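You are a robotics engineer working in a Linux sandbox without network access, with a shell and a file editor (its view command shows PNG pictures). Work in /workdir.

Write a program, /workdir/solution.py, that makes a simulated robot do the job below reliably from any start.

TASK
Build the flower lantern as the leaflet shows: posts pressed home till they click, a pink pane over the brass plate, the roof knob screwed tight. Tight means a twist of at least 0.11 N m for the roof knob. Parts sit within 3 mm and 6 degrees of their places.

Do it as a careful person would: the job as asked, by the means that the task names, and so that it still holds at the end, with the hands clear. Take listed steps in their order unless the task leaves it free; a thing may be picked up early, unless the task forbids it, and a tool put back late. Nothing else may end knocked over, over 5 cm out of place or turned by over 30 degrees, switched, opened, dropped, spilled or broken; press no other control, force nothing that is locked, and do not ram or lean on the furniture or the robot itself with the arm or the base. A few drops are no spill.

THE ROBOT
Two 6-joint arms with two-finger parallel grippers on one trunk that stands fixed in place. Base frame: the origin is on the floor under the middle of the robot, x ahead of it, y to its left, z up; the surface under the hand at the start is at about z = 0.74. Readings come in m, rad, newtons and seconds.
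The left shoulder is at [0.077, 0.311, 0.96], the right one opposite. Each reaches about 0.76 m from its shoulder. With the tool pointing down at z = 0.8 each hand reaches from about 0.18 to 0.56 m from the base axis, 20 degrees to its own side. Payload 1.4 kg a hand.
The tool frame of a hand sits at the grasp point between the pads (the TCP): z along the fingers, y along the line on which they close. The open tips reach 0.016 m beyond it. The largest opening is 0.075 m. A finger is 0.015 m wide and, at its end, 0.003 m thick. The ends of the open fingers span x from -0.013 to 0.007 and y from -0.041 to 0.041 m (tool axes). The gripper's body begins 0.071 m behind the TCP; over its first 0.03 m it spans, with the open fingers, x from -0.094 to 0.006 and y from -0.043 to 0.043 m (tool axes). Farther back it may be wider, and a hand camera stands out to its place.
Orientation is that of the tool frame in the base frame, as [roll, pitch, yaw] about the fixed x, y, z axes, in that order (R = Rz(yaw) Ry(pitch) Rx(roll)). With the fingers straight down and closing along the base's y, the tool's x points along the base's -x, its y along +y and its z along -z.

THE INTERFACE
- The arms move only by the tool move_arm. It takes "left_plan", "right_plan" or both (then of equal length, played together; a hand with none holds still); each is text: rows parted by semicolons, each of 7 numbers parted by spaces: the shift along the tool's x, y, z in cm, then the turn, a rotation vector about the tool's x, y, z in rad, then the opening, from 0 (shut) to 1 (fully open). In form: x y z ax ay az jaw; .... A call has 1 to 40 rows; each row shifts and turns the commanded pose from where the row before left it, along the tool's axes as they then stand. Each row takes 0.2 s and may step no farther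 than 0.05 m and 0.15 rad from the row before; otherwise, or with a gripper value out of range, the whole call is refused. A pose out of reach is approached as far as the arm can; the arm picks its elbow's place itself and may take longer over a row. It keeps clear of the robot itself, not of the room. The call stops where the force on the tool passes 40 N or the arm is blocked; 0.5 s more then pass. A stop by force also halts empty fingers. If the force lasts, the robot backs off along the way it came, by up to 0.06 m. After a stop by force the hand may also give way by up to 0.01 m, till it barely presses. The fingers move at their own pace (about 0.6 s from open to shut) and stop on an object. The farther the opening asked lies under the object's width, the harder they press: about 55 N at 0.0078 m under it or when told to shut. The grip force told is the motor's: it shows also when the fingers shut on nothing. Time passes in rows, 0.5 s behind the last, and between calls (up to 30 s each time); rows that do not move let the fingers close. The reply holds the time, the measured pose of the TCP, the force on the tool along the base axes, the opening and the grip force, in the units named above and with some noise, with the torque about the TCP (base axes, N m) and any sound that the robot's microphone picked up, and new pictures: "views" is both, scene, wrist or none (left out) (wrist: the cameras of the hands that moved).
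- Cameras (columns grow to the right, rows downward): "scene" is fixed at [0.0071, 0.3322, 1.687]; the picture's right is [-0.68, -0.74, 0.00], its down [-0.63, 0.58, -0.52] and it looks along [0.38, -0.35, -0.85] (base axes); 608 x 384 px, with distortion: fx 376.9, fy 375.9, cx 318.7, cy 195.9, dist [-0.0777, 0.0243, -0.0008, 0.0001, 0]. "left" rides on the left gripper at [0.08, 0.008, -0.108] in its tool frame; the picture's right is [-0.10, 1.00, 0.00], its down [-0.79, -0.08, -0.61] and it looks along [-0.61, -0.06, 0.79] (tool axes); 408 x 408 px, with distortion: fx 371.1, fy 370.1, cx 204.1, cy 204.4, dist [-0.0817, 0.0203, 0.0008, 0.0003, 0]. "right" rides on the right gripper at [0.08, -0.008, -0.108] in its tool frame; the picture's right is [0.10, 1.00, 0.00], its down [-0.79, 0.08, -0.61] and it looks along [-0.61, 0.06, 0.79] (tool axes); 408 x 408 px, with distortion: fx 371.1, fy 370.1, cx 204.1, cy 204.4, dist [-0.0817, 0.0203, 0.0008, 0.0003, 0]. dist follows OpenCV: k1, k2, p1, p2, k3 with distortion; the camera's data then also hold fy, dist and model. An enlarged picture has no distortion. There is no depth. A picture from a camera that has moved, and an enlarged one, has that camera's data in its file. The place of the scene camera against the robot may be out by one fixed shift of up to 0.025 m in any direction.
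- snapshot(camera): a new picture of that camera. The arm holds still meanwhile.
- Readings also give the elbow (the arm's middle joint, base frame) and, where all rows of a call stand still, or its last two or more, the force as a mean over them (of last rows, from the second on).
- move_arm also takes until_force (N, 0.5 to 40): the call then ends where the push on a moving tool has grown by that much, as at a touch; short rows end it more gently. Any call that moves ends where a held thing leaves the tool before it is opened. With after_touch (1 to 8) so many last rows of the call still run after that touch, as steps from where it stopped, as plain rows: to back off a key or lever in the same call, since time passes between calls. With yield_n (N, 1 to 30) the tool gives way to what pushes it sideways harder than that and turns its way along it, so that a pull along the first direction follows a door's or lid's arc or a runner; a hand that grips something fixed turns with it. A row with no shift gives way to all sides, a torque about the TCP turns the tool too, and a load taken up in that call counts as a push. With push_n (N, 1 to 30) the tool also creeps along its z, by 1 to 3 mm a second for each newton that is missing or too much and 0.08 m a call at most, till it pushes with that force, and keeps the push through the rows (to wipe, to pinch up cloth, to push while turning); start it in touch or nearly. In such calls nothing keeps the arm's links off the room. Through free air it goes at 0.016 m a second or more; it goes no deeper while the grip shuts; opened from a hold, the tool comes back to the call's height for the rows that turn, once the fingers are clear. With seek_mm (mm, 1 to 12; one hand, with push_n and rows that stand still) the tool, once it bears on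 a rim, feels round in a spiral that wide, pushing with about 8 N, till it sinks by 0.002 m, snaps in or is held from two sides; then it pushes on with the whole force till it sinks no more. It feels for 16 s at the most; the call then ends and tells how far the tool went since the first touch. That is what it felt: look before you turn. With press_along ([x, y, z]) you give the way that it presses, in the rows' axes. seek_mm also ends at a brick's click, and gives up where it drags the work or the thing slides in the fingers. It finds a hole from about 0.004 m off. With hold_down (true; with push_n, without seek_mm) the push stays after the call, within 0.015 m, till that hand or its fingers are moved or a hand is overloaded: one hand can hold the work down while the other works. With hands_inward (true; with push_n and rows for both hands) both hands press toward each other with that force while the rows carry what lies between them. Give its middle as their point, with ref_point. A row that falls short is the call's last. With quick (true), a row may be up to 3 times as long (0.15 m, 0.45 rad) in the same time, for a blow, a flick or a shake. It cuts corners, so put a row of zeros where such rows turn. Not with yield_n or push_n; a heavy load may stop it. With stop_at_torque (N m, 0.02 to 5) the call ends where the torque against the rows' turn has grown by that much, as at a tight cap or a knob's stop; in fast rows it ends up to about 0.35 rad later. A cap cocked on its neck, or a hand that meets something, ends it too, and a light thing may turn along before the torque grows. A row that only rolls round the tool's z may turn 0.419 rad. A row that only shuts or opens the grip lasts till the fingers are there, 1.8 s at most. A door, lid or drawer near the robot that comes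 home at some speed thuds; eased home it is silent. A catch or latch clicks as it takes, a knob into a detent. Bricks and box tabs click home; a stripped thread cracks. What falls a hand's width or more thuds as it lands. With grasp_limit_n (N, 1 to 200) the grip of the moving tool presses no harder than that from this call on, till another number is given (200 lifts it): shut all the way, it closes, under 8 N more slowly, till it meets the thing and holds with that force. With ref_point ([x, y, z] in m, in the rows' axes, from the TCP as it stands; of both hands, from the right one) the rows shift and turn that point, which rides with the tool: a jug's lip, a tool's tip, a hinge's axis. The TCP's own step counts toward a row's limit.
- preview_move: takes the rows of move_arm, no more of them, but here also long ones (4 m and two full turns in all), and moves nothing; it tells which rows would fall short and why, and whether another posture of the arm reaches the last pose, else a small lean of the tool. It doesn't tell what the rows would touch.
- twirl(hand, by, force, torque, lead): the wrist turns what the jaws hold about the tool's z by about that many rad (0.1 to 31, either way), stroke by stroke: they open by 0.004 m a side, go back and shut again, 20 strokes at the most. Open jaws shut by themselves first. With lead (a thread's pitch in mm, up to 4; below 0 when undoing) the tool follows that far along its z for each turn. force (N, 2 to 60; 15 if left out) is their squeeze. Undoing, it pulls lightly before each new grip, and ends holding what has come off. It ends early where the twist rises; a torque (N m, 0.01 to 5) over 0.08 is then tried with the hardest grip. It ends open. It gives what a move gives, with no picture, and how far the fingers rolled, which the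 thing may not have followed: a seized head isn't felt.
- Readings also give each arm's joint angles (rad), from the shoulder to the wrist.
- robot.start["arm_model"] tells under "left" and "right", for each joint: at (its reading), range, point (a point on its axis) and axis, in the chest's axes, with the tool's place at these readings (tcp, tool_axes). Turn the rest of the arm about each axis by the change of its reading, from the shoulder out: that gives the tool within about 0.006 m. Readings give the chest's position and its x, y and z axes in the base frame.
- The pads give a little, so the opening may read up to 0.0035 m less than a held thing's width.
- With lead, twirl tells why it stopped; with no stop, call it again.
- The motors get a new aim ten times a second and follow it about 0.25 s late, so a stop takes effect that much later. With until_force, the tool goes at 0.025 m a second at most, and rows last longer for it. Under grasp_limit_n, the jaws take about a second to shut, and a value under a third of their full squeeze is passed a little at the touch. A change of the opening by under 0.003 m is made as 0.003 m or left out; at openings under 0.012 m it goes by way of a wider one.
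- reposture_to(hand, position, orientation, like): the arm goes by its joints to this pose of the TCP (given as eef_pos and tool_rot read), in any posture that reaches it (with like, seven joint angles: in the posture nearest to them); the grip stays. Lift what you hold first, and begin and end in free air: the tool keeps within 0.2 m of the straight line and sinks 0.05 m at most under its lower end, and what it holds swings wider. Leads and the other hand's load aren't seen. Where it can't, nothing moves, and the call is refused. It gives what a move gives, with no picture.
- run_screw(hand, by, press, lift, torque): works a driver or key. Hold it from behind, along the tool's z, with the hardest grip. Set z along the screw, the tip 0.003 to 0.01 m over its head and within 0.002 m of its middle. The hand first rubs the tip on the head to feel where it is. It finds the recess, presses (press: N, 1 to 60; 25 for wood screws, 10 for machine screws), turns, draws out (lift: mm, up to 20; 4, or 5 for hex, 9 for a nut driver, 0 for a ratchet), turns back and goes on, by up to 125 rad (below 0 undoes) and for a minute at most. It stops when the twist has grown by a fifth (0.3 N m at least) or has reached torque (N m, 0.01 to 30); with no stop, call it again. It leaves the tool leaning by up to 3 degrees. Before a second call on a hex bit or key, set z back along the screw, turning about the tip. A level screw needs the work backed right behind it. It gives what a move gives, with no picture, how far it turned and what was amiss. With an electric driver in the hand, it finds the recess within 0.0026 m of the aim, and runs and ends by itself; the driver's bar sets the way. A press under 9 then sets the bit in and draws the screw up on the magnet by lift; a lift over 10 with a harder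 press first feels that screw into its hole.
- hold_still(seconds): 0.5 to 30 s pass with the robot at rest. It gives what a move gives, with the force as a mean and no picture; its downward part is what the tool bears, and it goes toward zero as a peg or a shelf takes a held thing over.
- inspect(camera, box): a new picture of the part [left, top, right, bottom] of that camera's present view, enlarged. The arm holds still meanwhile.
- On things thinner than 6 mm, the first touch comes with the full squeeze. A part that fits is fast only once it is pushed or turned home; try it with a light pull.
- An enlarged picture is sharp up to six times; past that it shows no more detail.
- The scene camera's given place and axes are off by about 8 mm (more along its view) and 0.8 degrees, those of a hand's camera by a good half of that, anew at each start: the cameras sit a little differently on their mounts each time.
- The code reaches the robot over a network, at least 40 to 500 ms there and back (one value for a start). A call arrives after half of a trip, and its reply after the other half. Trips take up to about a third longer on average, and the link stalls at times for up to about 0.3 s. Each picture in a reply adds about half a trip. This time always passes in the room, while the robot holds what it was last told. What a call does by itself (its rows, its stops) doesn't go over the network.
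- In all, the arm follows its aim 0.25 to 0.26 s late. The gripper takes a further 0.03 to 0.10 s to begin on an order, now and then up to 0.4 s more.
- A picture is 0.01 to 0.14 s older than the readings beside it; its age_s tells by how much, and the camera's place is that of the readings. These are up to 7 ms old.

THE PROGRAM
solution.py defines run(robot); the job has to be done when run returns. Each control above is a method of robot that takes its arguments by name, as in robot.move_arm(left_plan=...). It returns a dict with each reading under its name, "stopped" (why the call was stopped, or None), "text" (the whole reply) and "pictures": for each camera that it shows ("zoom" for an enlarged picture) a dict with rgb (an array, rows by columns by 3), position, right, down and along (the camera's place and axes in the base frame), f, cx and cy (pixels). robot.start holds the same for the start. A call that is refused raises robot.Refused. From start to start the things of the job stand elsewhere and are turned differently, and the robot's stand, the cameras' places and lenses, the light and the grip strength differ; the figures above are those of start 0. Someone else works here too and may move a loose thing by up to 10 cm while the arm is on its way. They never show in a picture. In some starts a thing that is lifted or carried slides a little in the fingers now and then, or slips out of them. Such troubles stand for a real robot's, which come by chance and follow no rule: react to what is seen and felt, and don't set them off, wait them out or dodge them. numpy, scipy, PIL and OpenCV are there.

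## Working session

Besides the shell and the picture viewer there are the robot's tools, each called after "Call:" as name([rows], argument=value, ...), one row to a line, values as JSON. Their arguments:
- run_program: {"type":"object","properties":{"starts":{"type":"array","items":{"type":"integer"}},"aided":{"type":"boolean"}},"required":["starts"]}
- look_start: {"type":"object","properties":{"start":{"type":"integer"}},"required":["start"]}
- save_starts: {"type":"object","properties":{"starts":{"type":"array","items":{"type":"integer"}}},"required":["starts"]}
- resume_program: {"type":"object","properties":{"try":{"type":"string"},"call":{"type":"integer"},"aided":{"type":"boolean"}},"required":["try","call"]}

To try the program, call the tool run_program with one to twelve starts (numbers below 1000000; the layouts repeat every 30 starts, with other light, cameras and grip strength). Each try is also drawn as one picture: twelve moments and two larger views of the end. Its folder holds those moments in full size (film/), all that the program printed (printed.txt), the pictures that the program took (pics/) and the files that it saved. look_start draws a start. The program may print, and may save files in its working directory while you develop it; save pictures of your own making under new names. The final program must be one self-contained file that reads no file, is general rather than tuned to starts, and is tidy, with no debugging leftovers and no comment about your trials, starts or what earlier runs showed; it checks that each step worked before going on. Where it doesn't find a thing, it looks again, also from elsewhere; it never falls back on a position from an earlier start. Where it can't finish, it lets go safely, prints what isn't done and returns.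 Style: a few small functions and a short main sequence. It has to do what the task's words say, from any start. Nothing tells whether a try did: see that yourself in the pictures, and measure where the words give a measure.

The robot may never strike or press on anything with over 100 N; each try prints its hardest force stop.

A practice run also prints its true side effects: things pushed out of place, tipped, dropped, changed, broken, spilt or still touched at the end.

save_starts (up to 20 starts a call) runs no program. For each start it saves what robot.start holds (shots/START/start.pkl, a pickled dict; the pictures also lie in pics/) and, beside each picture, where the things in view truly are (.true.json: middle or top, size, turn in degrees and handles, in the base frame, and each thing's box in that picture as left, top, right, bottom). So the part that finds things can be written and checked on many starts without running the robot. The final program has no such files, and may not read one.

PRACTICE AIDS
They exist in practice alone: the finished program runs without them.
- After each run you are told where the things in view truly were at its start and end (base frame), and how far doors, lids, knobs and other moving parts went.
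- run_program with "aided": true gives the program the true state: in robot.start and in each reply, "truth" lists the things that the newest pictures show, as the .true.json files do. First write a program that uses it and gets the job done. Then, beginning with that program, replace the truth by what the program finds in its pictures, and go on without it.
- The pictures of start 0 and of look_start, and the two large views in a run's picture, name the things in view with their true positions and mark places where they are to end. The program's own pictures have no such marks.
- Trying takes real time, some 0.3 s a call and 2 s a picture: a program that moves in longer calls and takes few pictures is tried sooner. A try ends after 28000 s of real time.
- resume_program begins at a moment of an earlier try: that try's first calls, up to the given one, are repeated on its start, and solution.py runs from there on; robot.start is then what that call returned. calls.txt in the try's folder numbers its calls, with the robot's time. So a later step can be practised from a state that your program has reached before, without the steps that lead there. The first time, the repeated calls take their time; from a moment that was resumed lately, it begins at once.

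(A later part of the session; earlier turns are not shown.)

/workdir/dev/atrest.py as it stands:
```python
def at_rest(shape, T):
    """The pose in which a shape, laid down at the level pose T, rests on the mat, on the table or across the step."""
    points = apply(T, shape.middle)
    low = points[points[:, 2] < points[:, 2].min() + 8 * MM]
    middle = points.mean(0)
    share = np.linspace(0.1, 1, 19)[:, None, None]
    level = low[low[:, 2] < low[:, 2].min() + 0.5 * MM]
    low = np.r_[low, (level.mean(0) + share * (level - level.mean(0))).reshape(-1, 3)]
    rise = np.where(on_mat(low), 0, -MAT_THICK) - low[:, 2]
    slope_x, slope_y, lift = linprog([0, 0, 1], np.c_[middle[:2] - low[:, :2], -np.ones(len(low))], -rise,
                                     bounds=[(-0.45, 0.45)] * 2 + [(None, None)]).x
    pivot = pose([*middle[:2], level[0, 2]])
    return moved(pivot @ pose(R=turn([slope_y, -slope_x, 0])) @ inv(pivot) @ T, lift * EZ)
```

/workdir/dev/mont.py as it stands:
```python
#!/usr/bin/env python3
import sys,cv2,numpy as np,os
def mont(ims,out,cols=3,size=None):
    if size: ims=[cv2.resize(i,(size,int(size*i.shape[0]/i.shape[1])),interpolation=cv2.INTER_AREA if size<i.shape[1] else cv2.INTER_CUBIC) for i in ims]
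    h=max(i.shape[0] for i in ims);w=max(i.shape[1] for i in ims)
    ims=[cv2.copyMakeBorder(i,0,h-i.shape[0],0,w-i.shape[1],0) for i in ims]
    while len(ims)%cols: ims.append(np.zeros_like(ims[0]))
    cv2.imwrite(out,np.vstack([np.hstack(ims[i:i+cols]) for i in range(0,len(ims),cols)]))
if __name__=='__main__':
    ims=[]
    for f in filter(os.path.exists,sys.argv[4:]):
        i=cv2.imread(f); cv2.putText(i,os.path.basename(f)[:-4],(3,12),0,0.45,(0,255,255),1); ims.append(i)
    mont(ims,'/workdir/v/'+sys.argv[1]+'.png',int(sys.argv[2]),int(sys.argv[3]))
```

```bash
cd /workdir; cat src/d_vision.py src/g_arm.py
```

```text
# ---------------------------------------------------------------- fitting shapes to pictures

def on_level(T, rays, height=0.0):
    """Where the rays of a camera at pose T meet a level plane."""
    rays = rays @ T[:3, :3].T
    return T[:3, 3] + rays * (T[2, 3] - height) / np.maximum(-rays[:, 2:], 0.05)


class View(Thing):
    """A picture and the pose of its camera, which rides on a hand."""

    def __init__(self, picture, local, holder=None):
        super().__init__(None, local, holder)
        self.hand = [Thing(holder.shape, inv(local), self)] if holder else []
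        self.rgb = np.asarray(picture["rgb"], np.float32)
        self.light = self.rgb ** GAMMA
        self.focal = np.array([picture["f"], picture.get("fy", picture["f"])])
        self.centre = np.array([picture["cx"], picture["cy"]])
        self.dist = np.array(picture.get("dist", np.zeros(5)), float)
        self.size = np.array(self.rgb.shape[1::-1])

    def pixels(self, local):
        xy = np.clip(local[..., :2] / np.maximum(local[..., 2:], 1e-3), -1.5, 1.5)
        x, y = xy[..., 0], xy[..., 1]
        k1, k2, p1, p2 = self.dist[:4]
        r2 = x * x + y * y
        radial = 1 + r2 * (k1 + r2 * k2)
        bent = [x * radial + 2 * p1 * x * y + p2 * (r2 + 2 * x * x), y * radial + 2 * p2 * x * y + p1 * (r2 + 2 * y * y)]
        return np.stack(bent, -1) * self.focal + self.centre

    def project(self, points):
        return self.pixels(apply(inv(self.T), points))

    def rays(self, pixels):
        """Directions of the pixels in the camera's axes."""
        plain = (np.asarray(pixels, float).reshape(-1, 1, 2) - self.centre) / self.focal
        xy = cv2.undistortPoints(plain, np.eye(3), self.dist).reshape(-1, 2)
        return np.c_[xy, np.ones(len(xy))]

    def inside(self, pixels, margin=3):
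        return np.all((pixels > margin) & (pixels < self.size - 1 - margin), -1)

    def colours(self, pixels, image=None):
        grid = pixels.reshape(-1, pixels.shape[-2], 2).astype(np.float32)
        values = cv2.remap(self.rgb if image is None else image, grid, None, cv2.INTER_LINEAR,
                           borderMode=cv2.BORDER_REPLICATE)
        return values.reshape(pixels.shape[:-1] + values.shape[2:])

    def heights(self, things=()):
        """Per pixel, the height at which it shows the hand, one of the things or the table."""
        columns, rows = np.meshgrid(*(np.arange(2, size, 4) for size in self.size))
        ground = on_level(self.T, self.rays(np.dstack([columns, rows])), -MAT_THICK)
        heights = relief(self.T[:3, 3], ground, [*self.hand, *things]).reshape(rows.shape)
        return cv2.resize(heights.astype(np.float32), tuple(self.size), interpolation=cv2.INTER_NEAREST)

    def tinted(self, weights):
        """Per pixel, from 0 to 1, how much more of a tint it has than its surroundings."""
        tint = np.log(cv2.blur(self.rgb, (3, 3)) + 15) @ weights
        level = np.clip(100 * (tint - np.percentile(tint, 70)), 0, 255).astype(np.uint8)
        return np.clip((level - 3.0 - cv2.medianBlur(level, 151)) / 9, 0, 1).astype(np.float32)

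    def at(self, image, points, others):
        """The image's values at those of the points that are in sight."""
        pixels = self.project(points)
        seen = self.inside(pixels) & ~hidden(self.T[:3, 3], points, [*self.hand, *others])
        return self.colours(pixels, image)[seen]

    def visible(self, thing, others):
        """Indices of the thing's edge pieces that this camera should see."""
        shape, T, eye = thing.shape, thing.T, self.T[:3, 3]
        points = apply(T, shape.middle)
        ahead = (points - eye) @ self.T[:3, 2] > 0.03
        index = np.flatnonzero(shape.facing(apply(inv(T), eye)) & ahead & self.inside(self.project(points)))
        for end in (-0.7, 0.7):
            ends = apply(T, shape.middle[index] + end * shape.half[index])
            index = index[~hidden(eye, ends, [*self.hand, *others])] if len(index) else index
        return index


class Edges:
    """The edges that a picture shows near the places where a thing's edge pieces are expected."""

    def __init__(self, view, thing, others, radius):
        index = view.visible(thing, others)
        shape = thing.shape
        a, b = (view.project(apply(thing.T, shape.middle[index] + s * shape.half[index])) for s in (-1, 1))
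        long_enough = np.linalg.norm(b - a, axis=1) > 1.5
        self.view, self.thing, self.radius, self.index = view, thing, radius, index[long_enough]
        self.points, half = shape.middle[self.index], (b - a)[long_enough] / 2
        self.ruling = shape.kind[self.index] == RULING
        self.normal = unit(half[:, ::-1] * [-1, 1])
        self.origin = view.project(apply(thing.T, self.points))
        self.weight = np.minimum(1, np.linalg.norm(half, axis=1) / 3)
        self.miss = np.full(len(self.index), np.inf)
        if len(self.index):
            self.search(half, radius)

    def search(self, half, radius):
        across = np.arange(-radius - 3, radius + 3.1, 0.5)
        along = np.linspace(-0.7, 0.7, 5)
        grid = (self.origin[:, None, None] + along[:, None, None] * half[:, None, None]
                + across[:, None] * self.normal[:, None, None])
        profile = self.view.colours(grid, self.view.light).mean(1)
        level = GAMMA * (gaussian_filter1d(profile.mean(2), 4, axis=1) + 25 ** GAMMA)
        step = np.linalg.norm(gaussian_filter1d(profile, 1.3, axis=1, order=1), axis=2)
        ridge = -5 * gaussian_filter1d(profile.mean(2), 2.2, axis=1, order=2)
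        response = np.where(self.ruling[:, None], ridge, step)
        left, top, right = response[:, :-2], response[:, 1:-1], response[:, 2:]
        peak = (top > left) & (top >= right) & (np.abs(across[1:-1]) <= radius)
        strength = np.where(peak, top / level[:, 1:-1], 0)
        place = across[1:-1] + 0.25 * (right - left) / np.maximum(2 * top - left - right, 1e-6)
        best = np.argsort(-strength, 1)[:, :4]
        self.places = np.take_along_axis(place, best, 1)
        self.sure = np.clip((np.take_along_axis(strength, best, 1) - 0.015) / 0.05, 0, 1)

    def equations(self, scale):
        """Rows, misses and weights of the pieces for a small motion of the thing in the board's frame."""
        view, world = self.view, apply(self.thing.T, self.points)
        local = apply(inv(view.T), world)
        offset = ((view.pixels(local) - self.origin) * self.normal).sum(1)
        misses = self.places - offset[:, None]
        votes = self.sure / (1 + (misses / scale) ** 2) ** 2
        pick = np.arange(len(votes)), votes.argmax(1)
        self.miss = np.where(self.sure[pick] > 0.1, misses[pick], np.inf)
        gain = self.normal * view.focal / local[:, 2:]
        push = np.c_[gain, -(gain * local[:, :2]).sum(1) / local[:, 2]] @ view.T[:3, :3].T
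        return np.c_[push, np.cross(world, push)], misses[pick], votes[pick] * self.weight


class Fit:
    """Adjusts poses till things lie on the pictures' edges.

    `free` maps each thing or camera that may move to how far it may be off: six deviations or their covariance.
    """

    def __init__(self, free, others=()):
        self.nodes, self.others, self.edges = list(free), others, []
        self.expected = [node.local.copy() for node in free]
        self.prior = block_diag(*(np.linalg.inv(doubt) if doubt.ndim > 1 else np.diag(doubt ** -2)
                                  for doubt in free.values()))

    def refine(self, views, things, radii, anchors=()):
        """Looks for the things' edges within each radius in turn; the anchors are in their places already."""
        others = list(dict.fromkeys([*things, *anchors, *self.others]))
        for radius in radii:
            found = [Edges(view, thing, others, min(radius, 3) if thing in anchors else radius)
                     for view in views for thing in [*things, *anchors]]
            self.edges = [edges for edges in found if len(edges.index)]
            for narrowing in np.geomspace(0.7, 0.2, 5):
                self.improve(narrowing)
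        return self

    def undo(self):
        for node, local in zip(self.nodes, self.expected):
            node.local = local

    def improve(self, narrowing):
        astray = np.concatenate([step_of(inv(local) @ node.local) for node, local in zip(self.nodes, self.expected)])
        H, g = self.prior, -self.prior @ astray
        for edges in self.edges:
            scale = max(0.7, narrowing * edges.radius)
            rows, misses, weights = edges.equations(scale)
            J = np.zeros((len(rows), len(g)))
            for i, node in enumerate(self.nodes):
                sign = (node in edges.thing.chain()) - (node in edges.view.chain())
                R, p = node.T[:3, :3], node.T[:3, 3]
                J[:, 6 * i:6 * i + 6] = sign * np.c_[rows[:, :3] @ R, (rows[:, 3:] - np.cross(p, rows[:, :3])) @ R]
            weights = weights / max(1.0, scale) ** 2
            H, g = H + J.T @ (weights[:, None] * J), g + J.T @ (weights * misses)
        self.covariance = np.linalg.inv(H)
        for node, step in zip(self.nodes, (self.covariance @ g).reshape(-1, 6)):
            node.local = node.local @ nudge(step)

    def doubt(self, node):
        i = 6 * self.nodes.index(node)
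        return self.covariance[i:i + 6, i:i + 6]

    def support(self, *things):
        """How many of the things' pieces lie on an edge, and how many were looked for."""
        hits = [np.abs(edges.miss) < 1 for edges in self.edges if edges.thing in things]
        return sum(int(hit.sum()) for hit in hits), sum(len(hit) for hit in hits)

    def share(self, *things):
        hits, sought = self.support(*things)
        return hits / (sought + 3)

    def evidence(self):
        """How well those pieces lie on edges that would move in the picture if the things rose or sank."""
        total = 0
        for edges in self.edges:
            rows, _, votes = edges.equations(1.6)
            crowd = (np.linalg.norm(edges.origin - edges.origin[:, None], axis=2) < 5) @ edges.weight
            total += np.minimum(1, 2 * MM * np.abs(rows[:, 2])) / np.maximum(crowd, 1) @ (votes - 0.3 * edges.weight)
        return total


def camera_pose(picture):
    axes = np.c_[picture["right"], picture["down"], picture["along"]]
    return pose(picture["position"], Rotation.from_matrix(axes).as_matrix())


class Arm(Thing):
    """One arm. As a thing it is the hand, at its best known pose on the board."""

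    def __init__(self, robot, side):
        super().__init__(None, np.eye(4), name=side)
        self.robot, self.side, self.sign = robot, side, 1 if side == "left" else -1
        self.joints = Chain(robot.start, side)
        self.calibration = Calibration(self.joints, upright(-0.47, 0, -0.748))
        self.angles, self.jaw, self.held = np.array(robot.start[side + "_joint angles"])[JOINTS], OPEN, None
        self.home, self.located, self.barred = hand_pose([0.25, self.sign * 0.42, 0.99], 0, 0), False, []
        self.read(robot.start)
        self.mount = inv(self.reading) @ camera_pose(robot.start["pictures"][side])

    def read(self, reply):
        side, angles = self.side, np.array(reply[self.side + "_joint angles"])[JOINTS]
        self.calibration.travelled(angles - self.angles)
        self.reply, self.angles = reply, angles
        self.reading = pose(reply[side + "_eef_pos"], Rotation.from_euler("xyz", reply[side + "_tool_rot"]).as_matrix())
        self.force, self.opening = np.array(reply[side + "_wrist_force"]), reply[side + "_opening"]
        self.shape = hand_shape(self.opening)
        self.local = self.calibration.predict(self.angles, self.reading)
        self.errors = self.calibration.errors(self.angles, self.calibration.state)

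    def posture(self, T):
        """The joints' readings for a pose of the hand on the board, and how far the arm falls short of it."""
        return self.joints.solve(inv(self.calibration.robot_on_board) @ T, self.errors)

    @property
    def shoulder(self):
        return apply(self.calibration.robot_on_board, self.joints.points[0])

    def reading_for(self, T):
        """What the motors have to read for the hand to be truly at that pose."""
        reading = self.reading @ inv(self.local) @ T
        return reading @ inv(self.calibration.predict(self.posture(T)[0], reading)) @ T

    def rows(self, start, end, stride=0.03, swing=0.11):
        shift, rotation = end[:3, 3] - start[:3, 3], turn_vector(inv(start) @ end)
        n = int(np.ceil(max(np.linalg.norm(shift) / stride, np.linalg.norm(rotation) / swing, 1e-3)))
        return [np.r_[100 * shift / n @ start[:3, :3] @ turn(rotation * i / n), rotation / n, self.jaw / OPEN]
                for i in range(n)]

    def still(self, count=1):
        return [np.r_[np.zeros(6), self.jaw / OPEN]] * count

    def send(self, rows, **options):
        """Plays the rows; returns why they were stopped, if they were."""
        for first in range(0, len(rows), 40):
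            plan = "; ".join(" ".join(f"{value:.5f}" for value in row) for row in rows[first:first + 40])
            self.read(self.robot.move_arm(**{self.side + "_plan": plan}, **options))
            if self.held and any(sound in str(self.reply.get("heard")) for sound in ("snap", "click")):
                self.held.clicked = True
            if self.held and self.jaw == 0 and self.dropped():
                raise Trouble(f"the {self.held.name} slipped out of the fingers", self.forget())
            if self.reply["stopped"]:
                break
        return self.reply["stopped"]

    def dropped(self):
        return "left the tool" in (self.reply["stopped"] or "") or self.opening < 0.6 * self.held.width

    def forget(self):
        """Leaves the held part where it is, and returns it."""
        part, self.held = self.held, None
        part.hand_to(None)
        return part

    def go_by_readings(self, *readings, stride=0.03, **options):
        legs = zip((self.reading, *readings), readings)
        return self.send([row for leg in legs for row in self.rows(*leg, stride)] + self.still(), **options)

    def go(self, *goals, **options):
        stopped = self.go_by_readings(*map(self.reading_for, goals), **options)
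        if "out of reach" in self.reply["text"] and math.dist(self.T[:3, 3], goals[-1][:3, 3]) > 15 * MM:
            self.barred.append(goals[-1])
            raise Trouble(f"the {self.side} arm fell short")
        return stopped

    def steer(self, goal, points=np.zeros((1, 3)), within=0.4 * MM):
        """Small corrections till the hand is at the goal, as judged at points that ride with it, or meets something."""
        for slack in np.linspace(1, 2, 9):
            off = apply(self.T, points) - apply(goal, points)
            miss = step_of(inv(self.T) @ goal)
            there = (np.abs(off) < slack * within * np.array([1, 1, 2.5])).all() and np.linalg.norm(miss[3:]) < slack * DEG
            bearing_down = self.force[2] > 12 and off[:, 2].mean() > 0
            if there or bearing_down or self.go_by_readings(self.reading @ nudge(0.7 * miss)):
                return

    def grip(self, opening, **options):
        self.jaw = min(opening, OPEN)
        return self.send(self.still(), **options)

    def picture(self):
        return self.robot.snapshot(camera=self.side)["pictures"][self.side]

    def view(self):
        return View(self.picture(), self.mount, self)

    def close_views(self, view, points, half=68):
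        """Enlarged pictures round those of the points that the view shows."""
        pixels = view.project(points)
        middles = np.clip(pixels[view.inside(pixels, 0)], half, view.size - half).astype(int)
        boxes = [[int(edge) for edge in (*(middle - half), *(middle + half))] for middle in middles]
        return [View(self.robot.inspect(camera=self.side, box=box)["pictures"]["zoom"], self.mount, self) for box in boxes]

    def doubt(self):
        return self.calibration.covariance(self.angles, self.reading)

    def learn(self, fit):
        self.calibration.learn(self.angles, self.reading, self.local, fit.doubt(self))

    def fit_mount(self, picture):
        """Finds how the camera sits on the hand from the outline of the open fingers; tells whether it did."""
        dimmed, fingers, tried = {**picture, "rgb": np.clip(picture["rgb"], 25, 80)}, Thing(finger_outline(), np.eye(4)), []
        for ahead in (0, -8, 8, -16, 16, -24, 24):
            view = View(dimmed, self.mount @ pose(ahead * MM * EZ))
            fit = Fit({view: spread(4, 0.4)}).refine([view], [fingers], (32, 12, 4, 2))
            tried.append((fit.share(fingers), view.local))
        share, mount = max(tried, key=lambda entry: entry[0])
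        self.mount = mount if share > 0.7 else self.mount
        return share > 0.7
```

```bash
cd /workdir/dev; cat around lg sm; cat tr.py x7.py dbg.py | head -200; cat common.py
```

```text
#!/bin/bash
# around RUN PATTERN before after
f=$(ls -d /workdir/runs/$1*)/log.txt
grep -v "look_from" $f | grep -m${5:-1} -B${3:-10} -A${4:-4} "$2" | sed 's/-0\.0\b/0/g; s/\b0\.0\b/0/g; s/\b0\./\./g' | cut -c1-150
#!/bin/bash
# lg RUN [from-pattern] [n lines]
f=$(ls -d /workdir/runs/$1*)/log.txt
sed -n "/${2:-.}/,\$p" $f | grep -v '^ *[~^]\|^  File\|^    [a-z][a-z_]*[( ]' | sed 's/-0\.0\b/0/g; s/\b0\.0\b/0/g; s/\b0\./\./g' | cut -c1-${4:-170} | head -${3:-80}
#!/bin/bash
# sm RUN: short story of a run
/workdir/dev/lg $1 . 5000 220 | grep '####\|located\|FIND\|SAID\|END\|FINAL\|  c[0-9]\|chose\|Trouble\|NoWay\|Error' | sed 's/; the commanded pose.*//; s/ move_arm//; s/ on None//; s/approached as far as the arm can//' | awk '/chose/{printf "[%s%s%s]",substr($2,1,1),$3=="REST"?"*":"",$3=="REST"?$5:$4; next} /FINAL/{printf " %s;",substr($2,1,4); next} /heard: snap/{printf "(snap)"; next} /####/{printf "\n#%s c%s ",$2,$(NF-4); next} {printf "\n%s",substr($0,1,150)}'; echo
traced('next_move', lambda o, W, p, g, *a: log('  chose', o[0].side, '' if o[2] is g else 'REST', 'tilt', f1(tilt_of(o[1])), f1(o[1][:3, 3] / MM), 'headings', f1([heading(p.T @ o[1]) / DEG, heading(o[3] @ o[1]) / DEG])))
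traced('put_in', lambda o, W, p, s, *a, **k: log('  FINAL', p.name, seat_err(p, s)), lambda W, p, *a, **k: (checkpoint(W, p.name), log('==', p.name, 'c', _G['robot'].n, 't', _G['robot'].last['time_s'])))
traced('align', lambda o, W, arm, s: log('  aligned', seat_err(arm.held, s), f1(arm.force)))
def _pd(o, arm, force, s, **k):
    if arm.held and _G.get('seat'): log('  pushed', force, seat_err(arm.held, _G['seat']), f1(arm.force))
traced('push_down', _pd)
traced('carry', None, lambda W, p, seat, *a, **k: _G.update(seat=seat))
traced('set_down', None, lambda W, arm, seat, *a, **k: _G.update(seat=seat))
traced('enter', lambda o, W, arm, s, *a: log('  entered', seat_err(arm.held, s), f1(arm.force)))
traced('sink', lambda o, W, arm, s: log('  sunk', seat_err(arm.held, s), f1(arm.force)))
traced('pick', lambda o, W, arm, p, g, r: log('  picked', o, arm.opening, sd(inv(g) @ inv(p.local))))
traced('press_home', None, lambda W, p, seat: (_G.update(seat=seat), checkpoint(W, 'press')))
def _fh(W, arm, view, *a, **k): _G['fh'] = arm.held.local
def _fh2(o, W, arm, view, *a, **k):
    d = step_of(inv(_G['fh']) @ arm.held.local) / spread(1, 1)
    if np.abs(d).max() > .6: log('  SHIFTED', f1(d))
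traced('follow_hold', _fh2, _fh)
traced('locate', lambda o, W, views, p, seats: log('  located', p.name, f'lead {o[0]:.2f} {o[1]:.2f}', len(views), 'on', getattr(p.holder, 'name', None), f1(apply(p.T, p.centre) / MM), 'lean', f1(lean_of(p.T) / DEG), 'yaw', f1(yaw_of(p.T) / DEG)))
traced('showing', lambda o, W, v, t, p, *a: log('  showing', p.name, f'{o:.2f}'))
traced('recover', None, lambda W, ps: ps and (checkpoint(W, 'recover'), log('  FIND', [p.name for p in ps], 'c', _G['robot'].n)))
traced('set_aside', None, lambda W, p, *a, **k: (checkpoint(W, p.name), log('== aside', p.name, 'c', _G['robot'].n)))
def print(*a, _print=print, **k): _print(*a, **k); log('  SAID', *a, 'c', _G['robot'].n)
traced('regrip', lambda o, W, arm, k, s: log('  gap', f1(o / MM), 'roof', f1(yaw_of(W.roof.local) / DEG), 'base', sd(W.base.T)))
traced('roll', lambda o, arm, k, a, *r, **kw: kw and log('  rolled', f1(a / DEG), o, arm.reply[arm.side + '_moment'], f1(arm.force)))
RESUME = None
def _wrap(name, fn):
    def step(W):
        log('#####', name, 'c', _G['robot'].n, 'cpu', round(time.process_time()), 'real', round(time.time() - _T0))
        try: fn(W)
        except Trouble: raise
        except BaseException: log(traceback.format_exc()); raise
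        checkpoint(W, name)
    return step
STEPS = {name: _wrap(name, fn) for name, fn in STEPS.items()}
_run, _T0 = run, time.time()
def run(robot):
    global World
    robot = Recorder(robot)
    if RESUME:
        W = resumed(robot, *RESUME[:2]); World = lambda robot: W
        for name in list(STEPS)[:RESUME[2]]: del STEPS[name]
    _run(robot); log('END c', robot.n, 'cpu', round(time.process_time()), 'real', round(time.time() - _T0))


import pickle, sys, time, os, traceback
np.set_printoptions(precision=1, suppress=True, linewidth=200)
_log = open('log.txt', 'w', buffering=1)
_G = dict(n=0, W=None, robot=None, pics=True)
def log(*a): _log.write(' '.join(map(str, a)) + '\n')
def f1(v): return ','.join(f'{x:.1f}' for x in np.ravel(v))
def sd(T): return f1(step_of(T) / spread(1, 1))
def truths(r):
    c = r['truth']; return c['things'] if isinstance(c, dict) else c
class Recorder:
    def __init__(self, robot):
        self.r, self.Refused, self.start, self.f, self.n = robot, robot.Refused, robot.start, open('rec.pkl', 'wb'), 0
        self.put('start', {}, robot.start); _G['robot'] = self; self.last = robot.start
    def put(self, name, kw, reply):
        d = dict(reply); d['pictures'] = {c: {**p, 'rgb': cv2.imencode('.png', np.ascontiguousarray(p['rgb']), [16, 1])[1]} for c, p in (reply.get('pictures') or {}).items()}
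        pickle.dump((name, kw, d), self.f); self.f.flush()
    def __getattr__(self, name):
        def call(**kw):
            reply = getattr(self.r, name)(**kw); self.put(name, kw, reply); self.n += 1; self.last = reply if 'time_s' in reply else self.last
            if reply.get('pictures'): self.lastpic = reply
            extra = [l for l in reply['text'].split('\n') if not l.startswith(('stops so far', 'time_s', 'left_', 'right_', 'chest', 'left joints', 'right joints', 'truth')) and name not in ('snapshot', 'inspect')]
            if extra or reply['stopped']: log(f'    c{self.n}', name, {k: v for k, v in kw.items() if 'plan' not in k and k != 'press_along'}, ' | '.join(extra)[:600 if name == 'twirl' else 200])
            return reply
        return call
def overlay(fit, view):
    im = (255 * (view.rgb[..., ::-1] / 255.) ** 0.7).astype(np.uint8).copy()
    for e in fit.edges:
        if e.view is not view: continue
        s = e.thing.shape
        a, b = (view.project(apply(e.thing.T, s.middle[e.index] + t * s.half[e.index])) for t in (-.5, .5))
        for p, q, m in zip(a, b, e.miss):
            c = (0, 255, 0) if abs(m) < 1 else (0, 0, 255) if np.isfinite(m) else (255, 128, 0)
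            cv2.line(im, tuple((p * 16).astype(int)), tuple((q * 16).astype(int)), c, 1, cv2.LINE_AA, 4)
    return im
def dump_state(W):
    allt = [W.board] + W.posts + W.panes + W.loose + W.arms
    ix = lambda t: None if t is None else allt.index(t)
    return dict(parts=[(None if p.local is None else p.local.copy(), ix(p.holder), (p.name, getattr(p, 'clicked', 0), getattr(p, 'fitted', 0), (p.seat.local, ix(p.seat.holder), p.seat.depth) if hasattr(p, 'seat') else None)) for p in allt], stand=W.stand.local,
                arms=[dict(state=a.calibration.state.copy(), P=a.calibration.P.copy(), mount=a.mount, jaw=a.jaw, held=ix(a.held), located=a.located, angles=a.angles, reading=a.reading, opening=a.opening) for a in W.arms])
def load_state(W, st):
    allt = [W.board] + W.posts + W.panes + W.loose + W.arms
    for p, (local, h, name) in zip(allt, st['parts']): p.local, p.holder, p.clicked = local, None if h is None else allt[h], name[1] is True
    for p, (local, h, name) in zip(allt, st['parts']):
        if len(name) > 2 and name[3]: p.fitted, p.seat = name[2], Seat(name[3][0], None if name[3][1] is None else allt[name[3][1]], name[3][2] / MM)
    for a, d in zip(W.arms, st['arms']):
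        a.calibration.state, a.calibration.P = d['state'], d['P']; a.held = None if d['held'] is None else allt[d['held']]
        for k in ('mount', 'jaw', 'located', 'angles', 'reading', 'opening'): setattr(a, k, d[k])
        a.shape = hand_shape(a.opening); a.errors = a.calibration.errors(a.angles, a.calibration.state)
_states = open('states.pkl', 'wb')
def checkpoint(W, tag):
    pickle.dump((_G['robot'].n, tag, dump_state(W)), _states); _states.flush()
def read_states(run):
    out = []
    with open(f'/workdir/runs/{run}/states.pkl', 'rb') as f:
        while True:
            try: out.append(pickle.load(f))
            except EOFError: return out
def resumed(robot, run, call):
    with open(f'/workdir/runs/{run}/rec.pkl', 'rb') as f: st = pickle.load(f)[2]
    st['pictures'] = {c: {**p, 'rgb': cv2.imdecode(p['rgb'], 1)} for c, p in st['pictures'].items()}
    now, robot.start = robot.start, st; robot.n = call
    robot.f.seek(0); robot.f.truncate()
    with open(f'/workdir/runs/{run}/rec.pkl', 'rb') as f:
        for i in range(call + 1):
            r = pickle.load(f)
            if 'left_opening' in r[2]: now = robot.last = r[2]
            pickle.dump(r if i == 0 else (r[0], r[1], {**r[2], 'pictures': {}}), robot.f)
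    W = World(robot); load_state(W, [s for n, t, s in read_states(run) if n == call][-1])
    for a in W.arms: a.read(now)
    if W.base.holder is None: W.base.local = upright(*W.base.T[:2, 3], 0, yaw_of(W.base.T))
    return W
_look = World.look
def look(self, arm, *a, **k):
    _G['W'] = self; checkpoint(self, 'look'); c = _G['robot'].n; fit = _look(self, arm, *a, **k); _G['n'] += 1
    who = sys._getframe(1).f_code.co_name
    views = fit.views
    if _G['pics']:
        for i, v in enumerate(views): cv2.imwrite(f'n{c:04d}{"abcde"[i]}.jpg', overlay(fit, v))
    sup = lambda *t: '%d/%d' % fit.support(*t)
    log(f'  n{c:04d}', who, arm.side[0], 'board', sup(self.board), '' if fit.anchored else 'ADRIFT', sd(inv(fit.expected[0]) @ arm.local),
        *[f'| {p.name} {sup(p)} {sd(inv(e) @ p.local)}' for p, e in list(zip(fit.nodes, fit.expected))[1:]])
    return fit
World.look = look
_settle = World.settle
def settle(self, views, part, guesses):
    a = part.T; s = _settle(self, views, part, guesses)
    if not isinstance(part.holder, Arm) and sys._getframe(1).f_code.co_name != 'locate': log('  settled', part.name, f'{s:.2f}', sd(inv(a) @ part.T))
    return s
World.settle = settle
def traced(name, after=None, before=None):
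    fn = globals()[name]
    def wrapper(*a, **k):
        if before: before(*a, **k)
        out = fn(*a, **k)
        if after: after(out, *a, **k)
        return out
    globals()[name] = wrapper
def seat_err(part, seat): return sd(inv(part.nearest_turn(seat.T)) @ part.T)
def tilt_of(T): return np.arctan2(-T[2, 0], -T[2, 2]) / DEG
import sys,pickle,glob,json,time
sys.path.insert(0,'/workdir/dev')
for f in sorted(glob.glob('/workdir/src/*.py')): exec(compile(open(f).read(),f,'exec'))
from mont import mont
from scipy.optimize import linprog
exec(open("/workdir/dev/atrest.py").read())
np.set_printoptions(precision=2,suppress=True,linewidth=200)
def campose(p):
    u,_,v=np.linalg.svd(np.c_[p['right'],p['down'],p['along']]); return pose(p['position'],u@v)
def load(run): return {n:(p,a) for n,p,a in pickle.load(open(f'/workdir/runs/{run}/log.pkl','rb'))}
def rectify(v,x0,x1,y0,y1,z=0,res=1.0):
    X,Y=np.meshgrid(np.arange(x1,x0,-res),np.arange(y1,y0,-res),indexing='ij')
    px=v.project(np.dstack([X,Y,np.full_like(X,z)])*MM)
    return (v.colours(px)*v.inside(px)[...,None]).astype(np.uint8)[...,::-1]
def gam(rgb): return (255*(np.asarray(rgb)/255.)**0.6).astype(np.uint8)
def draw(fit,view,k=2,things=None):
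    im=cv2.resize(gam(view.rgb)[...,::-1],None,fx=k,fy=k,interpolation=cv2.INTER_CUBIC).copy()
    for e in fit.edges:
        if e.view is not view: continue
        s=e.thing.shape
        a,b=(view.project(apply(e.thing.T,s.middle[e.index]+t*s.half[e.index])) for t in(-.5,.5))
        for p,q,m in zip(a,b,e.miss):
            c=(0,255,0) if abs(m)<1 else (0,0,255) if np.isfinite(m) else (255,128,0)
            cv2.line(im,tuple((((p+.5)*k-.5)*16).astype(int)),tuple((((q+.5)*k-.5)*16).astype(int)),c,1,cv2.LINE_AA,4)
    return im
def records(run):
    out=[]
    with open(glob.glob(f'/workdir/runs/{run}*/rec.pkl')[0],'rb') as f:
        while True:
            try: out.append(pickle.load(f))
            except Exception: return out
def unpack(d):
    d=dict(d); d['pictures']={c:{**p,'rgb':cv2.imdecode(p['rgb'],1)} for c,p in d['pictures'].items()}; return d
class Diverged(BaseException): pass
class Replay:
    class Refused(Exception): pass
    def __init__(self,run): self.rec=records(run); self.start=unpack(self.rec[0][2]); self.n=0
    def __getattr__(self,name):
        def call(**kw):
            self.n+=1
            if self.n>=len(self.rec) or self.rec[self.n][0]!=name: raise Diverged(self.n,name)
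            return unpack(self.rec[self.n][2])
        return call
import os
_src=open('/workdir/dev/dbg.py').read()
for _a,_b in (('def f1','def truths'),('def overlay','_states = open'),('def read_states','def resumed'),('def seat_err','def tilt_of')): exec(_src[_src.index(_a):_src.index(_b)])
def tilt_of(T): return np.arctan2(-T[2, 0], -T[2, 2]) / DEG
def offline(run, call=None):
    """World at a checkpoint of a run; the robot replays the calls that follow."""
    run=os.path.basename(glob.glob(f'/workdir/runs/{run}*')[0])
    R=Replay(run); n,tag,st=[s for s in read_states(run) if call is None or s[0]<=call][-1]
    W=World(R); load_state(W,st); R.n=n
    for a in W.arms: a.read([r[2] for r in R.rec[:n+1] if 'left_opening' in r[2]][-1])
    return W,R
```

```bash
cd /workdir; for s in 321 154 319 151 143 150; do echo == $s; cat runs/054_start$s/printed.txt | grep -v '^ ' | tail -15; done; cat src/c_kit.py | head -160
```

```text
== 321
Trying again, as the left arm found no free way.
Trying again, as the pane found nothing to stand on.
Trying again, as the pane found nothing to stand on.
Trying again, as the pane found nothing to stand on.
Stopped, as the pane found nothing to stand on. Not done: panes, frame and roof, knob.
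== 154
Trying again, as the base slipped out of the fingers.
Trying again, as the base slipped out of the fingers.
Trying again, as the post does not sit in its place.
Trying again, as the post did not go into its place.
Trying again, as the roof slipped out of the fingers.
The lantern is built.
== 319
Trying again, as the cup is not where it was.
Trying again, as the candle does not sit in its place.
Trying again, as the knob or the roof has come out of its place.
The lantern is built.
== 151
Trying again, as the cup is not where it was put.
Trying again, as the base is not where it was.
Trying again, as the candle is not where it was.
Trying again, as the candle is not where it was.
Trying again, as the candle is not where it was.
Stopped, as the candle is not where it was. Not done: cup and candle, setting the base near, posts, panes, frame and roof, knob.
== 143
The lantern is built.
== 150
The lantern is built.


# The board's frame has its origin on the mat, midway between the two racks, x away from the robot.
GRID, GRID_START = 20 * MM, np.array([-185.15, -360.15]) * MM
MAT_MIDDLE, MAT_HALF, MAT_THICK = np.array([-45, 0]) * MM, np.array([150, 380]) * MM, 8 * MM
DECK, PITCH = 24 * MM, 45 * MM


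def board_shape():
    s = Shape()
    for i in range(15):
        for j in range(37):
            corner = np.r_[GRID_START / MM + [20 * i, 20 * j], 0.1]
            for way in [EX] * (i < 14) + [EY] * (j < 36):
                s.line(corner + 3 * way, corner + 17 * way, kind=RULING, piece=20)
    s.solid(SQUARE * MAT_HALF / MM, [(1, -8), (1, 0)], MAT_MIDDLE / MM, piece=15)
    s.solid(SQUARE * [20, 112], [(1, 0), (1, 14)], (60, 240), piece=9)
    s.solid(SQUARE * [48, 108], [(1, 0), (1, 17.7)], (43.2, -240.2), piece=9)
    return s.done()


def base_shape():
    s = Shape()
    s.solid(SQUARE, [(65.8, 0), (65.8, 24)])
    for corner in SQUARE * PITCH / MM:
        s.hole(SQUARE, 10.75, 24, corner, piece=4)
    s.surface(ROUND, [(40, 24), (28.1, 24), (28.1, 30.2), (22.7, 30.2), (22.7, 24)], piece=9)
    s.block(ROUND, (28.1, 24), (28.1, 30))
    return s.done()


def cup_shape():
    s = Shape()
    s.solid(ROUND, [(20, 0), (22, 2), (22, 20)], piece=9)
    s.hole(ROUND, 20.2, 20)
    return s.done()


def candle_shape():
    s = Shape()
    s.solid(ROUND, [(16.5, 0), (18, 1.5), (18, 44)], piece=9)
    s.solid(ROUND[::3], [(2.2, 45), (3.8, 51), (1.2, 61)], piece=9)
    return s.done()


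def post_shape():
    s = Shape()
    for quarter in range(4):
        R = turn(quarter * np.pi / 2 * EZ)
        top = np.array([[9.9, -9.9, 110], [9.9, -2.5, 110], [6, -2.5, 110], [6, 2.5, 110], [9.9, 2.5, 110],
                        [9.9, 9.9, 110]]) @ R.T
        for a, b in zip(top, top[1:]):
            s.line(a, b, EZ, unit(np.cross(b - a, EZ)), piece=4)
        for corner, face, low in ((top[1], EX, 10), (top[4], EX, 10), (top[5], EY, 2)):
            s.line([*corner[:2], low], corner, R @ EX, R @ face, piece=8)
        s.line(top[0] - 108 * EZ, top[5] - 108 * EZ, R @ EX, -EZ, piece=4)
    s.block(SQUARE, (9.9, 0), (9.9, 110))
    s.solid(ROUND[::2], [(4, 110), (4, 116.2), (2.3, 118)])
    return s.done()


def pane_shape():
    s = Shape()
    s.solid(SQUARE * [38, 1.5], [(1, 0), (1, 98)])
    return s.done()


def frame_shape():
    s = Shape()
    s.surface(SQUARE, [(32, 0), (60.8, 0), (60.8, 11), (32, 11), (32, 0), (60.8, 0)])
    for corner in SQUARE * PITCH / MM:
        s.hole(ROUND[::2], 5.2, 11, corner)
    for half, middle in (([14.4, 60.8], [46.4, 0]), ([60.8, 14.4], [0, 46.4])):
        for side in (-1, 1):
            s.block(SQUARE * half, (1, 0), (1, 11), side * np.array(middle))
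    return s.done()


def roof_shape():
    s = Shape()
    s.solid(SQUARE, [(31, 0), (31, 7)], piece=15)
    s.solid(SQUARE, [(65.8, 7), (65.8, 11), (17, 41.8)])
    s.solid(ROUND, [(13.9, 41.8), (13.9, 61.6)])
    s.solid(ROUND[::2], [(3, 61.6), (3, 68.3), (2, 70)])
    return s.done()


def knob_shape():
    s = Shape()
    s.solid(ROUND, [(9, 0), (9, 10), (14, 12.3), (14, 23.7), (8.5, 28)], piece=4, smooth=True)
    s.hole(ROUND[::2], 3.5, 0, face=-EZ)
    return s.done()


def room_shape():
    """The table, and a leaning wall where the leaflet stands."""
    s = Shape()
    s.block(SQUARE, (2000, -100), (2000, -8))
    s.hull([[x, y, z] for x, z in ((172, -8), (245, 265), (400, -8), (400, 265)) for y in (-450, 450)])
    return s.done()


def stand_shape():
    """The robot's own stand and shoulders, in the robot's frame, with the margin that its arms keep from them."""
    s = Shape()
    s.block(SQUARE * [163, 500], (1, 600), (1, 857))
    s.block(SQUARE * [120, 380], (1, 857), (1, 1000))
    return s.done()


# Along a finger: height in the tool's z, the x of its sloping edge, and its thickness.
FINGER = np.array([(16, -8, 3), (-11, -31, 7.5), (-36, -54, 18), (-60, -94, 30), (-66, -94, 30)])


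def finger_outline():
    """The open fingers' outline as their own camera sees it, in the tool's frame."""
    s, toward = Shape(), unit(EX - EZ)
    for side in (-1, 1):
        corners = np.array([[7, 55.4, -36], [7, 44.9, -10.7], [7, 40.2, 16], [7, 37.5, 16], [-6.8, 37.75, 16],
                            [-43.3, 39.5, -26]]) * [1, side, 1]
        for a, b in zip(corners, corners[1:]):
            s.line(a, b, toward, toward, piece=3.5)
    return s.done()


def hand_shape(opening):
    """The hand as blocks that hide things, a little larger than it is."""
    s = Shape()
    for side in (-1, 1):
        for levels in zip(FINGER, FINGER[1:]):
            s.hull([[x, side * (opening / MM / 2 + y), z + 1.5] for z, back, thick in levels
                    for x in (8.5, back - 2) for y in (-z / 28, thick + 2)])
    s.block(SQUARE * [54, 57], (1, -101), (1, -63.5), (-44, 0))
    s.block(SQUARE, (34, -260), (34, -101), (-44, 0))
    return s.done()


def hand_balls():
    """Balls that cover the shut hand: x, y, z, radius, and the side to which the ball goes as the hand opens."""
    balls = []
    for z in np.r_[16:-12:-4, -12:-61:-8]:
        back, thick = (np.interp(-z, -FINGER[:, 0], FINGER[:, i]) for i in (1, 2))
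        balls += [[x, side * y, z, 0, side] for x in np.linspace(7, back, int((7 - back) / 7) + 2)
                  for y in (0, thick) for side in (-1, 1)]
    balls += [[x, y, z, 17, 0] for x in np.linspace(-84, -4, 6) for y in np.linspace(-42, 42, 6) for z in (-75, -95)]
    balls += [[-44, 0, z, 38, 0] for z in range(-125, -226, -25)]
    balls += [[x, 0, -116, 12, 0] for x in range(0, 71, 14)] + [[87, 0, -117, 26, 0]]
    return np.array(balls) * [MM, MM, MM, MM, 1]


HAND_BALLS = hand_balls()
```

```bash
cd /workdir/dev; ./around 054_start321 "no free way" 14 12; echo; ./sm 054_start154 | cut -c1-200 | head -70
```

```text
  picked True .0192 -.2,-.1,-.3,.1,.2,-.4
  pushed 8 .5,.7,-.9,-.1,.3,.3 -3.2,.1,11.0
    c198 move_arm {'push_n': 12} heard: snap
  pushed 12 .2,-.1,-2.1,.1,.4,.1 1.1,.9,13.8
  n0203 release r board 260/270  .3,-.7,.1,.1,.1,.2 | base 72/84 -.1,-.1,0,0,0,.1
  settled post .77 -.8,0,1.0,-.1,-.1,0
== post c 203 t 360.9
  chose left  tilt 20.0 -3.1,0,73.4 headings 0,-89.9
  n0205 pick l board 94/97  .3,-1.0,-.6,.2,0,.1
  settled post .88 -.3,-.4,0,0,-.3,-.7
  n0209 pick l board 82/89  -.3,.3,-.6,0,0,0
  SHIFTED -.1,0,-6.8,0,-.1,.1
  SHIFTED -1.5,.1,-3.0,0,.3,0
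  picked True .0192 -5.2,-.1,-9.6,0,.5,0
  SAID Trying again, as the left arm found no free way. c 214
##### posts c 214 cpu 174 real 1258
== post c 214 t 379.6
  FINAL post .1,0,.1,0,0,0
== post c 214 t 379.6
  chose left REST tilt 19.5 -1.5,-.1,84.2 headings -.8,0
  SHIFTED -.3,.3,-.7,.2,-.2,.1
  n0216 watch l board 172/173  .2,-.1,-.4,0,0,.1 | base 0/0 0,0,0,0,0,0 | post 94/140 0,.1,0,0,0,0
  pushed 5 .8,.3,-.4,.1,-.4,-.2 .2,-.1,7.4
  sunk .8,.3,-.4,.1,-.4,-.2 .2,-.1,7.4
  n0223 release l board 205/205  .1,1.0,.5,-.2,.1,-.1 | base 0/0 0,0,0,0,0,0
  settled post .90 .4,.3,-.4,-.1,.6,0
  chose right  tilt 20.0 -3.1,0,73.4 headings -.3,.1


#finding c0 
  located base lead 1.00 1.00 14 .2,0,11.8 lean .1 yaw 0
  located roof lead .47 1.17 14 -163.1,-275.0,31.1 lean .1 yaw -9.2
  located frame lead .69 1.39 14 -143.2,334.1,5.5 lean .5 yaw -42.3
  located candle lead .62 .52 14 9.8,356.0,22.1 lean .3 yaw 0
  located cup lead .83 .33 14 -135.8,71.1,9.7 lean 1.5 yaw 0
  located knob lead .68 .15 14 -211.2,-126.1,6.1 lean .4 yaw 0
  located knob lead .94 .38 17 -211.1,-126.0,5.5 lean 1.0 yaw 0
#cup c43 [l20.0] cup;[l30.0] cand;
#setting c118 [r10.0][r10.0][r20.0]
    c159 {} stopped in row 4 (right hand): the held thing left the tool
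  SAID Trying again, as the base slipped out of the fingers. c 159
  FIND ['base'] c 159
  located base lead .52 1.32 3 -37.1,-32.5,11.9 lean .7 yaw -6.4
#setting c167 [r10.0]
    c175 {} stopped in row 6 (right hand): the held thing left the tool
  SAID Trying again, as the base slipped out of the fingers. c 175
  FIND ['base'] c 175
  located base lead .36 1.24 3 -111.9,-36.4,11.7 lean 1.0 yaw -13.4
#setting c183 [r10.0] base;
#posts c202 [l*20.0][r20.0]
  SAID Trying again, as the post does not sit in its place. c 251
  FIND ['post'] c 251
  located post lead .79 1.08 3 on base -78.9,-176.2,70.0 lean 0 yaw -.1
#posts c257 [r10.0]
    c302 {'push_n': 5, 'seek_mm': 4} the right tool went since the first touch: [.0001, -.0002, 0]
    c319 {'push_n': 5, 'seek_mm': 4} the right tool went since the first touch: [-.0002, .0002, 0]
    c338 {'push_n': 5, 'seek_mm': 4} the right tool went since the first touch: [-.0001, .0001, 0]
    c356 {'push_n': 5, 'seek_mm': 4} the right tool went since the first touch: [-.0001, -.0002, -.0001]
  SAID Trying again, as the post did not go into its place. c 361
  FIND ['base', 'post'] c 361
  located base lead 1.00 1.00 3 -124.2,-130.7,11.9 lean .1 yaw 0[r7.6]
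  located post lead .69 .92 3 -9.4,-79.3,54.8 lean .1 yaw -.1
#posts c384 [r10.0]
    c428 {'push_n': 5, 'seek_mm': 4} the right tool went since the first touch: [0, -.0001, 0]
    c442 {'push_n': 5, 'seek_mm': 4} the right tool went since the first touch: [.001, .0015, -.0089] | stopped in row 5 (right hand): it sank and bea(snap) post;[l20.0] post;[r15.0](snap)[l30.0] post
#panes c586 [r10.0] pane;[r10.0] pane;[r10.0] pane;[r10.0] pane;
#frame c759 [l20.0] fram;[r10.0]
    c801 {} stopped in row 5 (right hand): the held thing left the tool
  SAID Trying again, as the roof slipped out of the fingers. c 801
  FIND ['roof'] c 801
  located roof lead .13 1.08 3 -128.7,74.3,30.7 lean 2.0 yaw 0
  located roof lead .18 .94 6 -131.2,-307.4,30.9 lean .1 yaw -3.6
  located roof lead .37 1.10 20 -130.9,-307.6,30.8 lean .1 yaw -3.5
#frame c845  fram;[r10.0] roof;
#knob c867 [r0]
    c968 {'stop_at_torque': .14} stopped in row 17 (right hand): the torque grew by the amount asked
    c977 {'stop_at_torque': .21} stopped in row 4 (right hand): the force on the tool passed its limit at 40 N (the readings are from after the stop)
  SAID The lantern is built. c 981
END c 983 cpu 386 real 3053
```

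```bash
cd /workdir/dev; ./sm 054_start319 | cut -c1-200 | head -70
```

```text
#finding c0 
  located base lead 1.00 1.00 14 0,0,11.9 lean .1 yaw 0
  located roof lead .37 1.07 14 -121.2,-315.9,31.2 lean .1 yaw 13.3
  located frame lead .80 1.50 14 -123.1,363.1,5.4 lean .4 yaw -4.1
  located candle lead .45 .09 14 19.9,415.7,10.1 lean 90.2 yaw 90.8
  located candle lead .33 .04 17 20.1,415.8,9.8 lean 90.0 yaw 92.2
  located cup lead .59 .22 17 -28.1,120.1,10.0 lean .5 yaw 0
  located knob lead 1.01 .36 17 -130.1,38.1,13.6 lean .8 yaw 0
#cup c44 [r10.0]
  SAID Trying again, as the cup is not where it was. c 47
  FIND ['cup'] c 47
  located cup lead .61 .21 3 -34.4,219.7,10.1 lean .1 yaw 0
#cup c56 [l30.0]
    c113 {'push_n': 5, 'seek_mm': 4} the left tool went since the first touch: [.0004, .0006, -.0036] cup;[l50.0]
    c152 {'push_n': 5, 'seek_mm': 4} the left tool went since the first touch: [-.0067, .0021, -.0025]
  SAID Trying again, as the candle does not sit in its place. c 166
  FIND ['candle'] c 166
  located candle lead .59 .51 3 on cup -4.4,4.8,49.8 lean .6 yaw 0
#cup c175  cup; cand;
#setting c175 [l10.0][r10.0] base;
#posts c211 [l*30.0][r20.0]
    c269 {'push_n': 5, 'seek_mm': 4} the right tool went since the first touch: [.0055, 0, -.0084] | stopped in row 5 (right hand): it sank and bears (snap) post;[l20.0] post;[r15.0](snap)[l20.0](snap
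#panes c383 [r10.0] pane;[r10.0] pane;[r10.0] pane;[r10.0] pane;
#frame c549 [l20.0] fram;[r10.0] roof;
#knob c610 [r0]
  SAID Trying again, as the knob or the roof has come out of its place. c 652
  FIND ['knob', 'base', 'roof'] c 652
  located base lead 1.00 1.00 3 -124.8,-24.5,11.6 lean .1 yaw 5.8
  located roof lead 1.00 1.00 6 on frame -126.2,-24.2,158.7 lean .2 yaw 4.9
  located knob lead .85 .39 9 on roof -126.4,-24.3,207.9 lean .2 yaw 4.9 roof;
#knob c672 [r0]
    c741 {'stop_at_torque': .14} stopped in row 17 (right hand): the torque grew by the amount asked
    c748 {'stop_at_torque': .21} stopped in row 8 (right hand): the torque grew by the amount asked
  SAID The lantern is built. c 752
END c 754 cpu 421 real 2775
```

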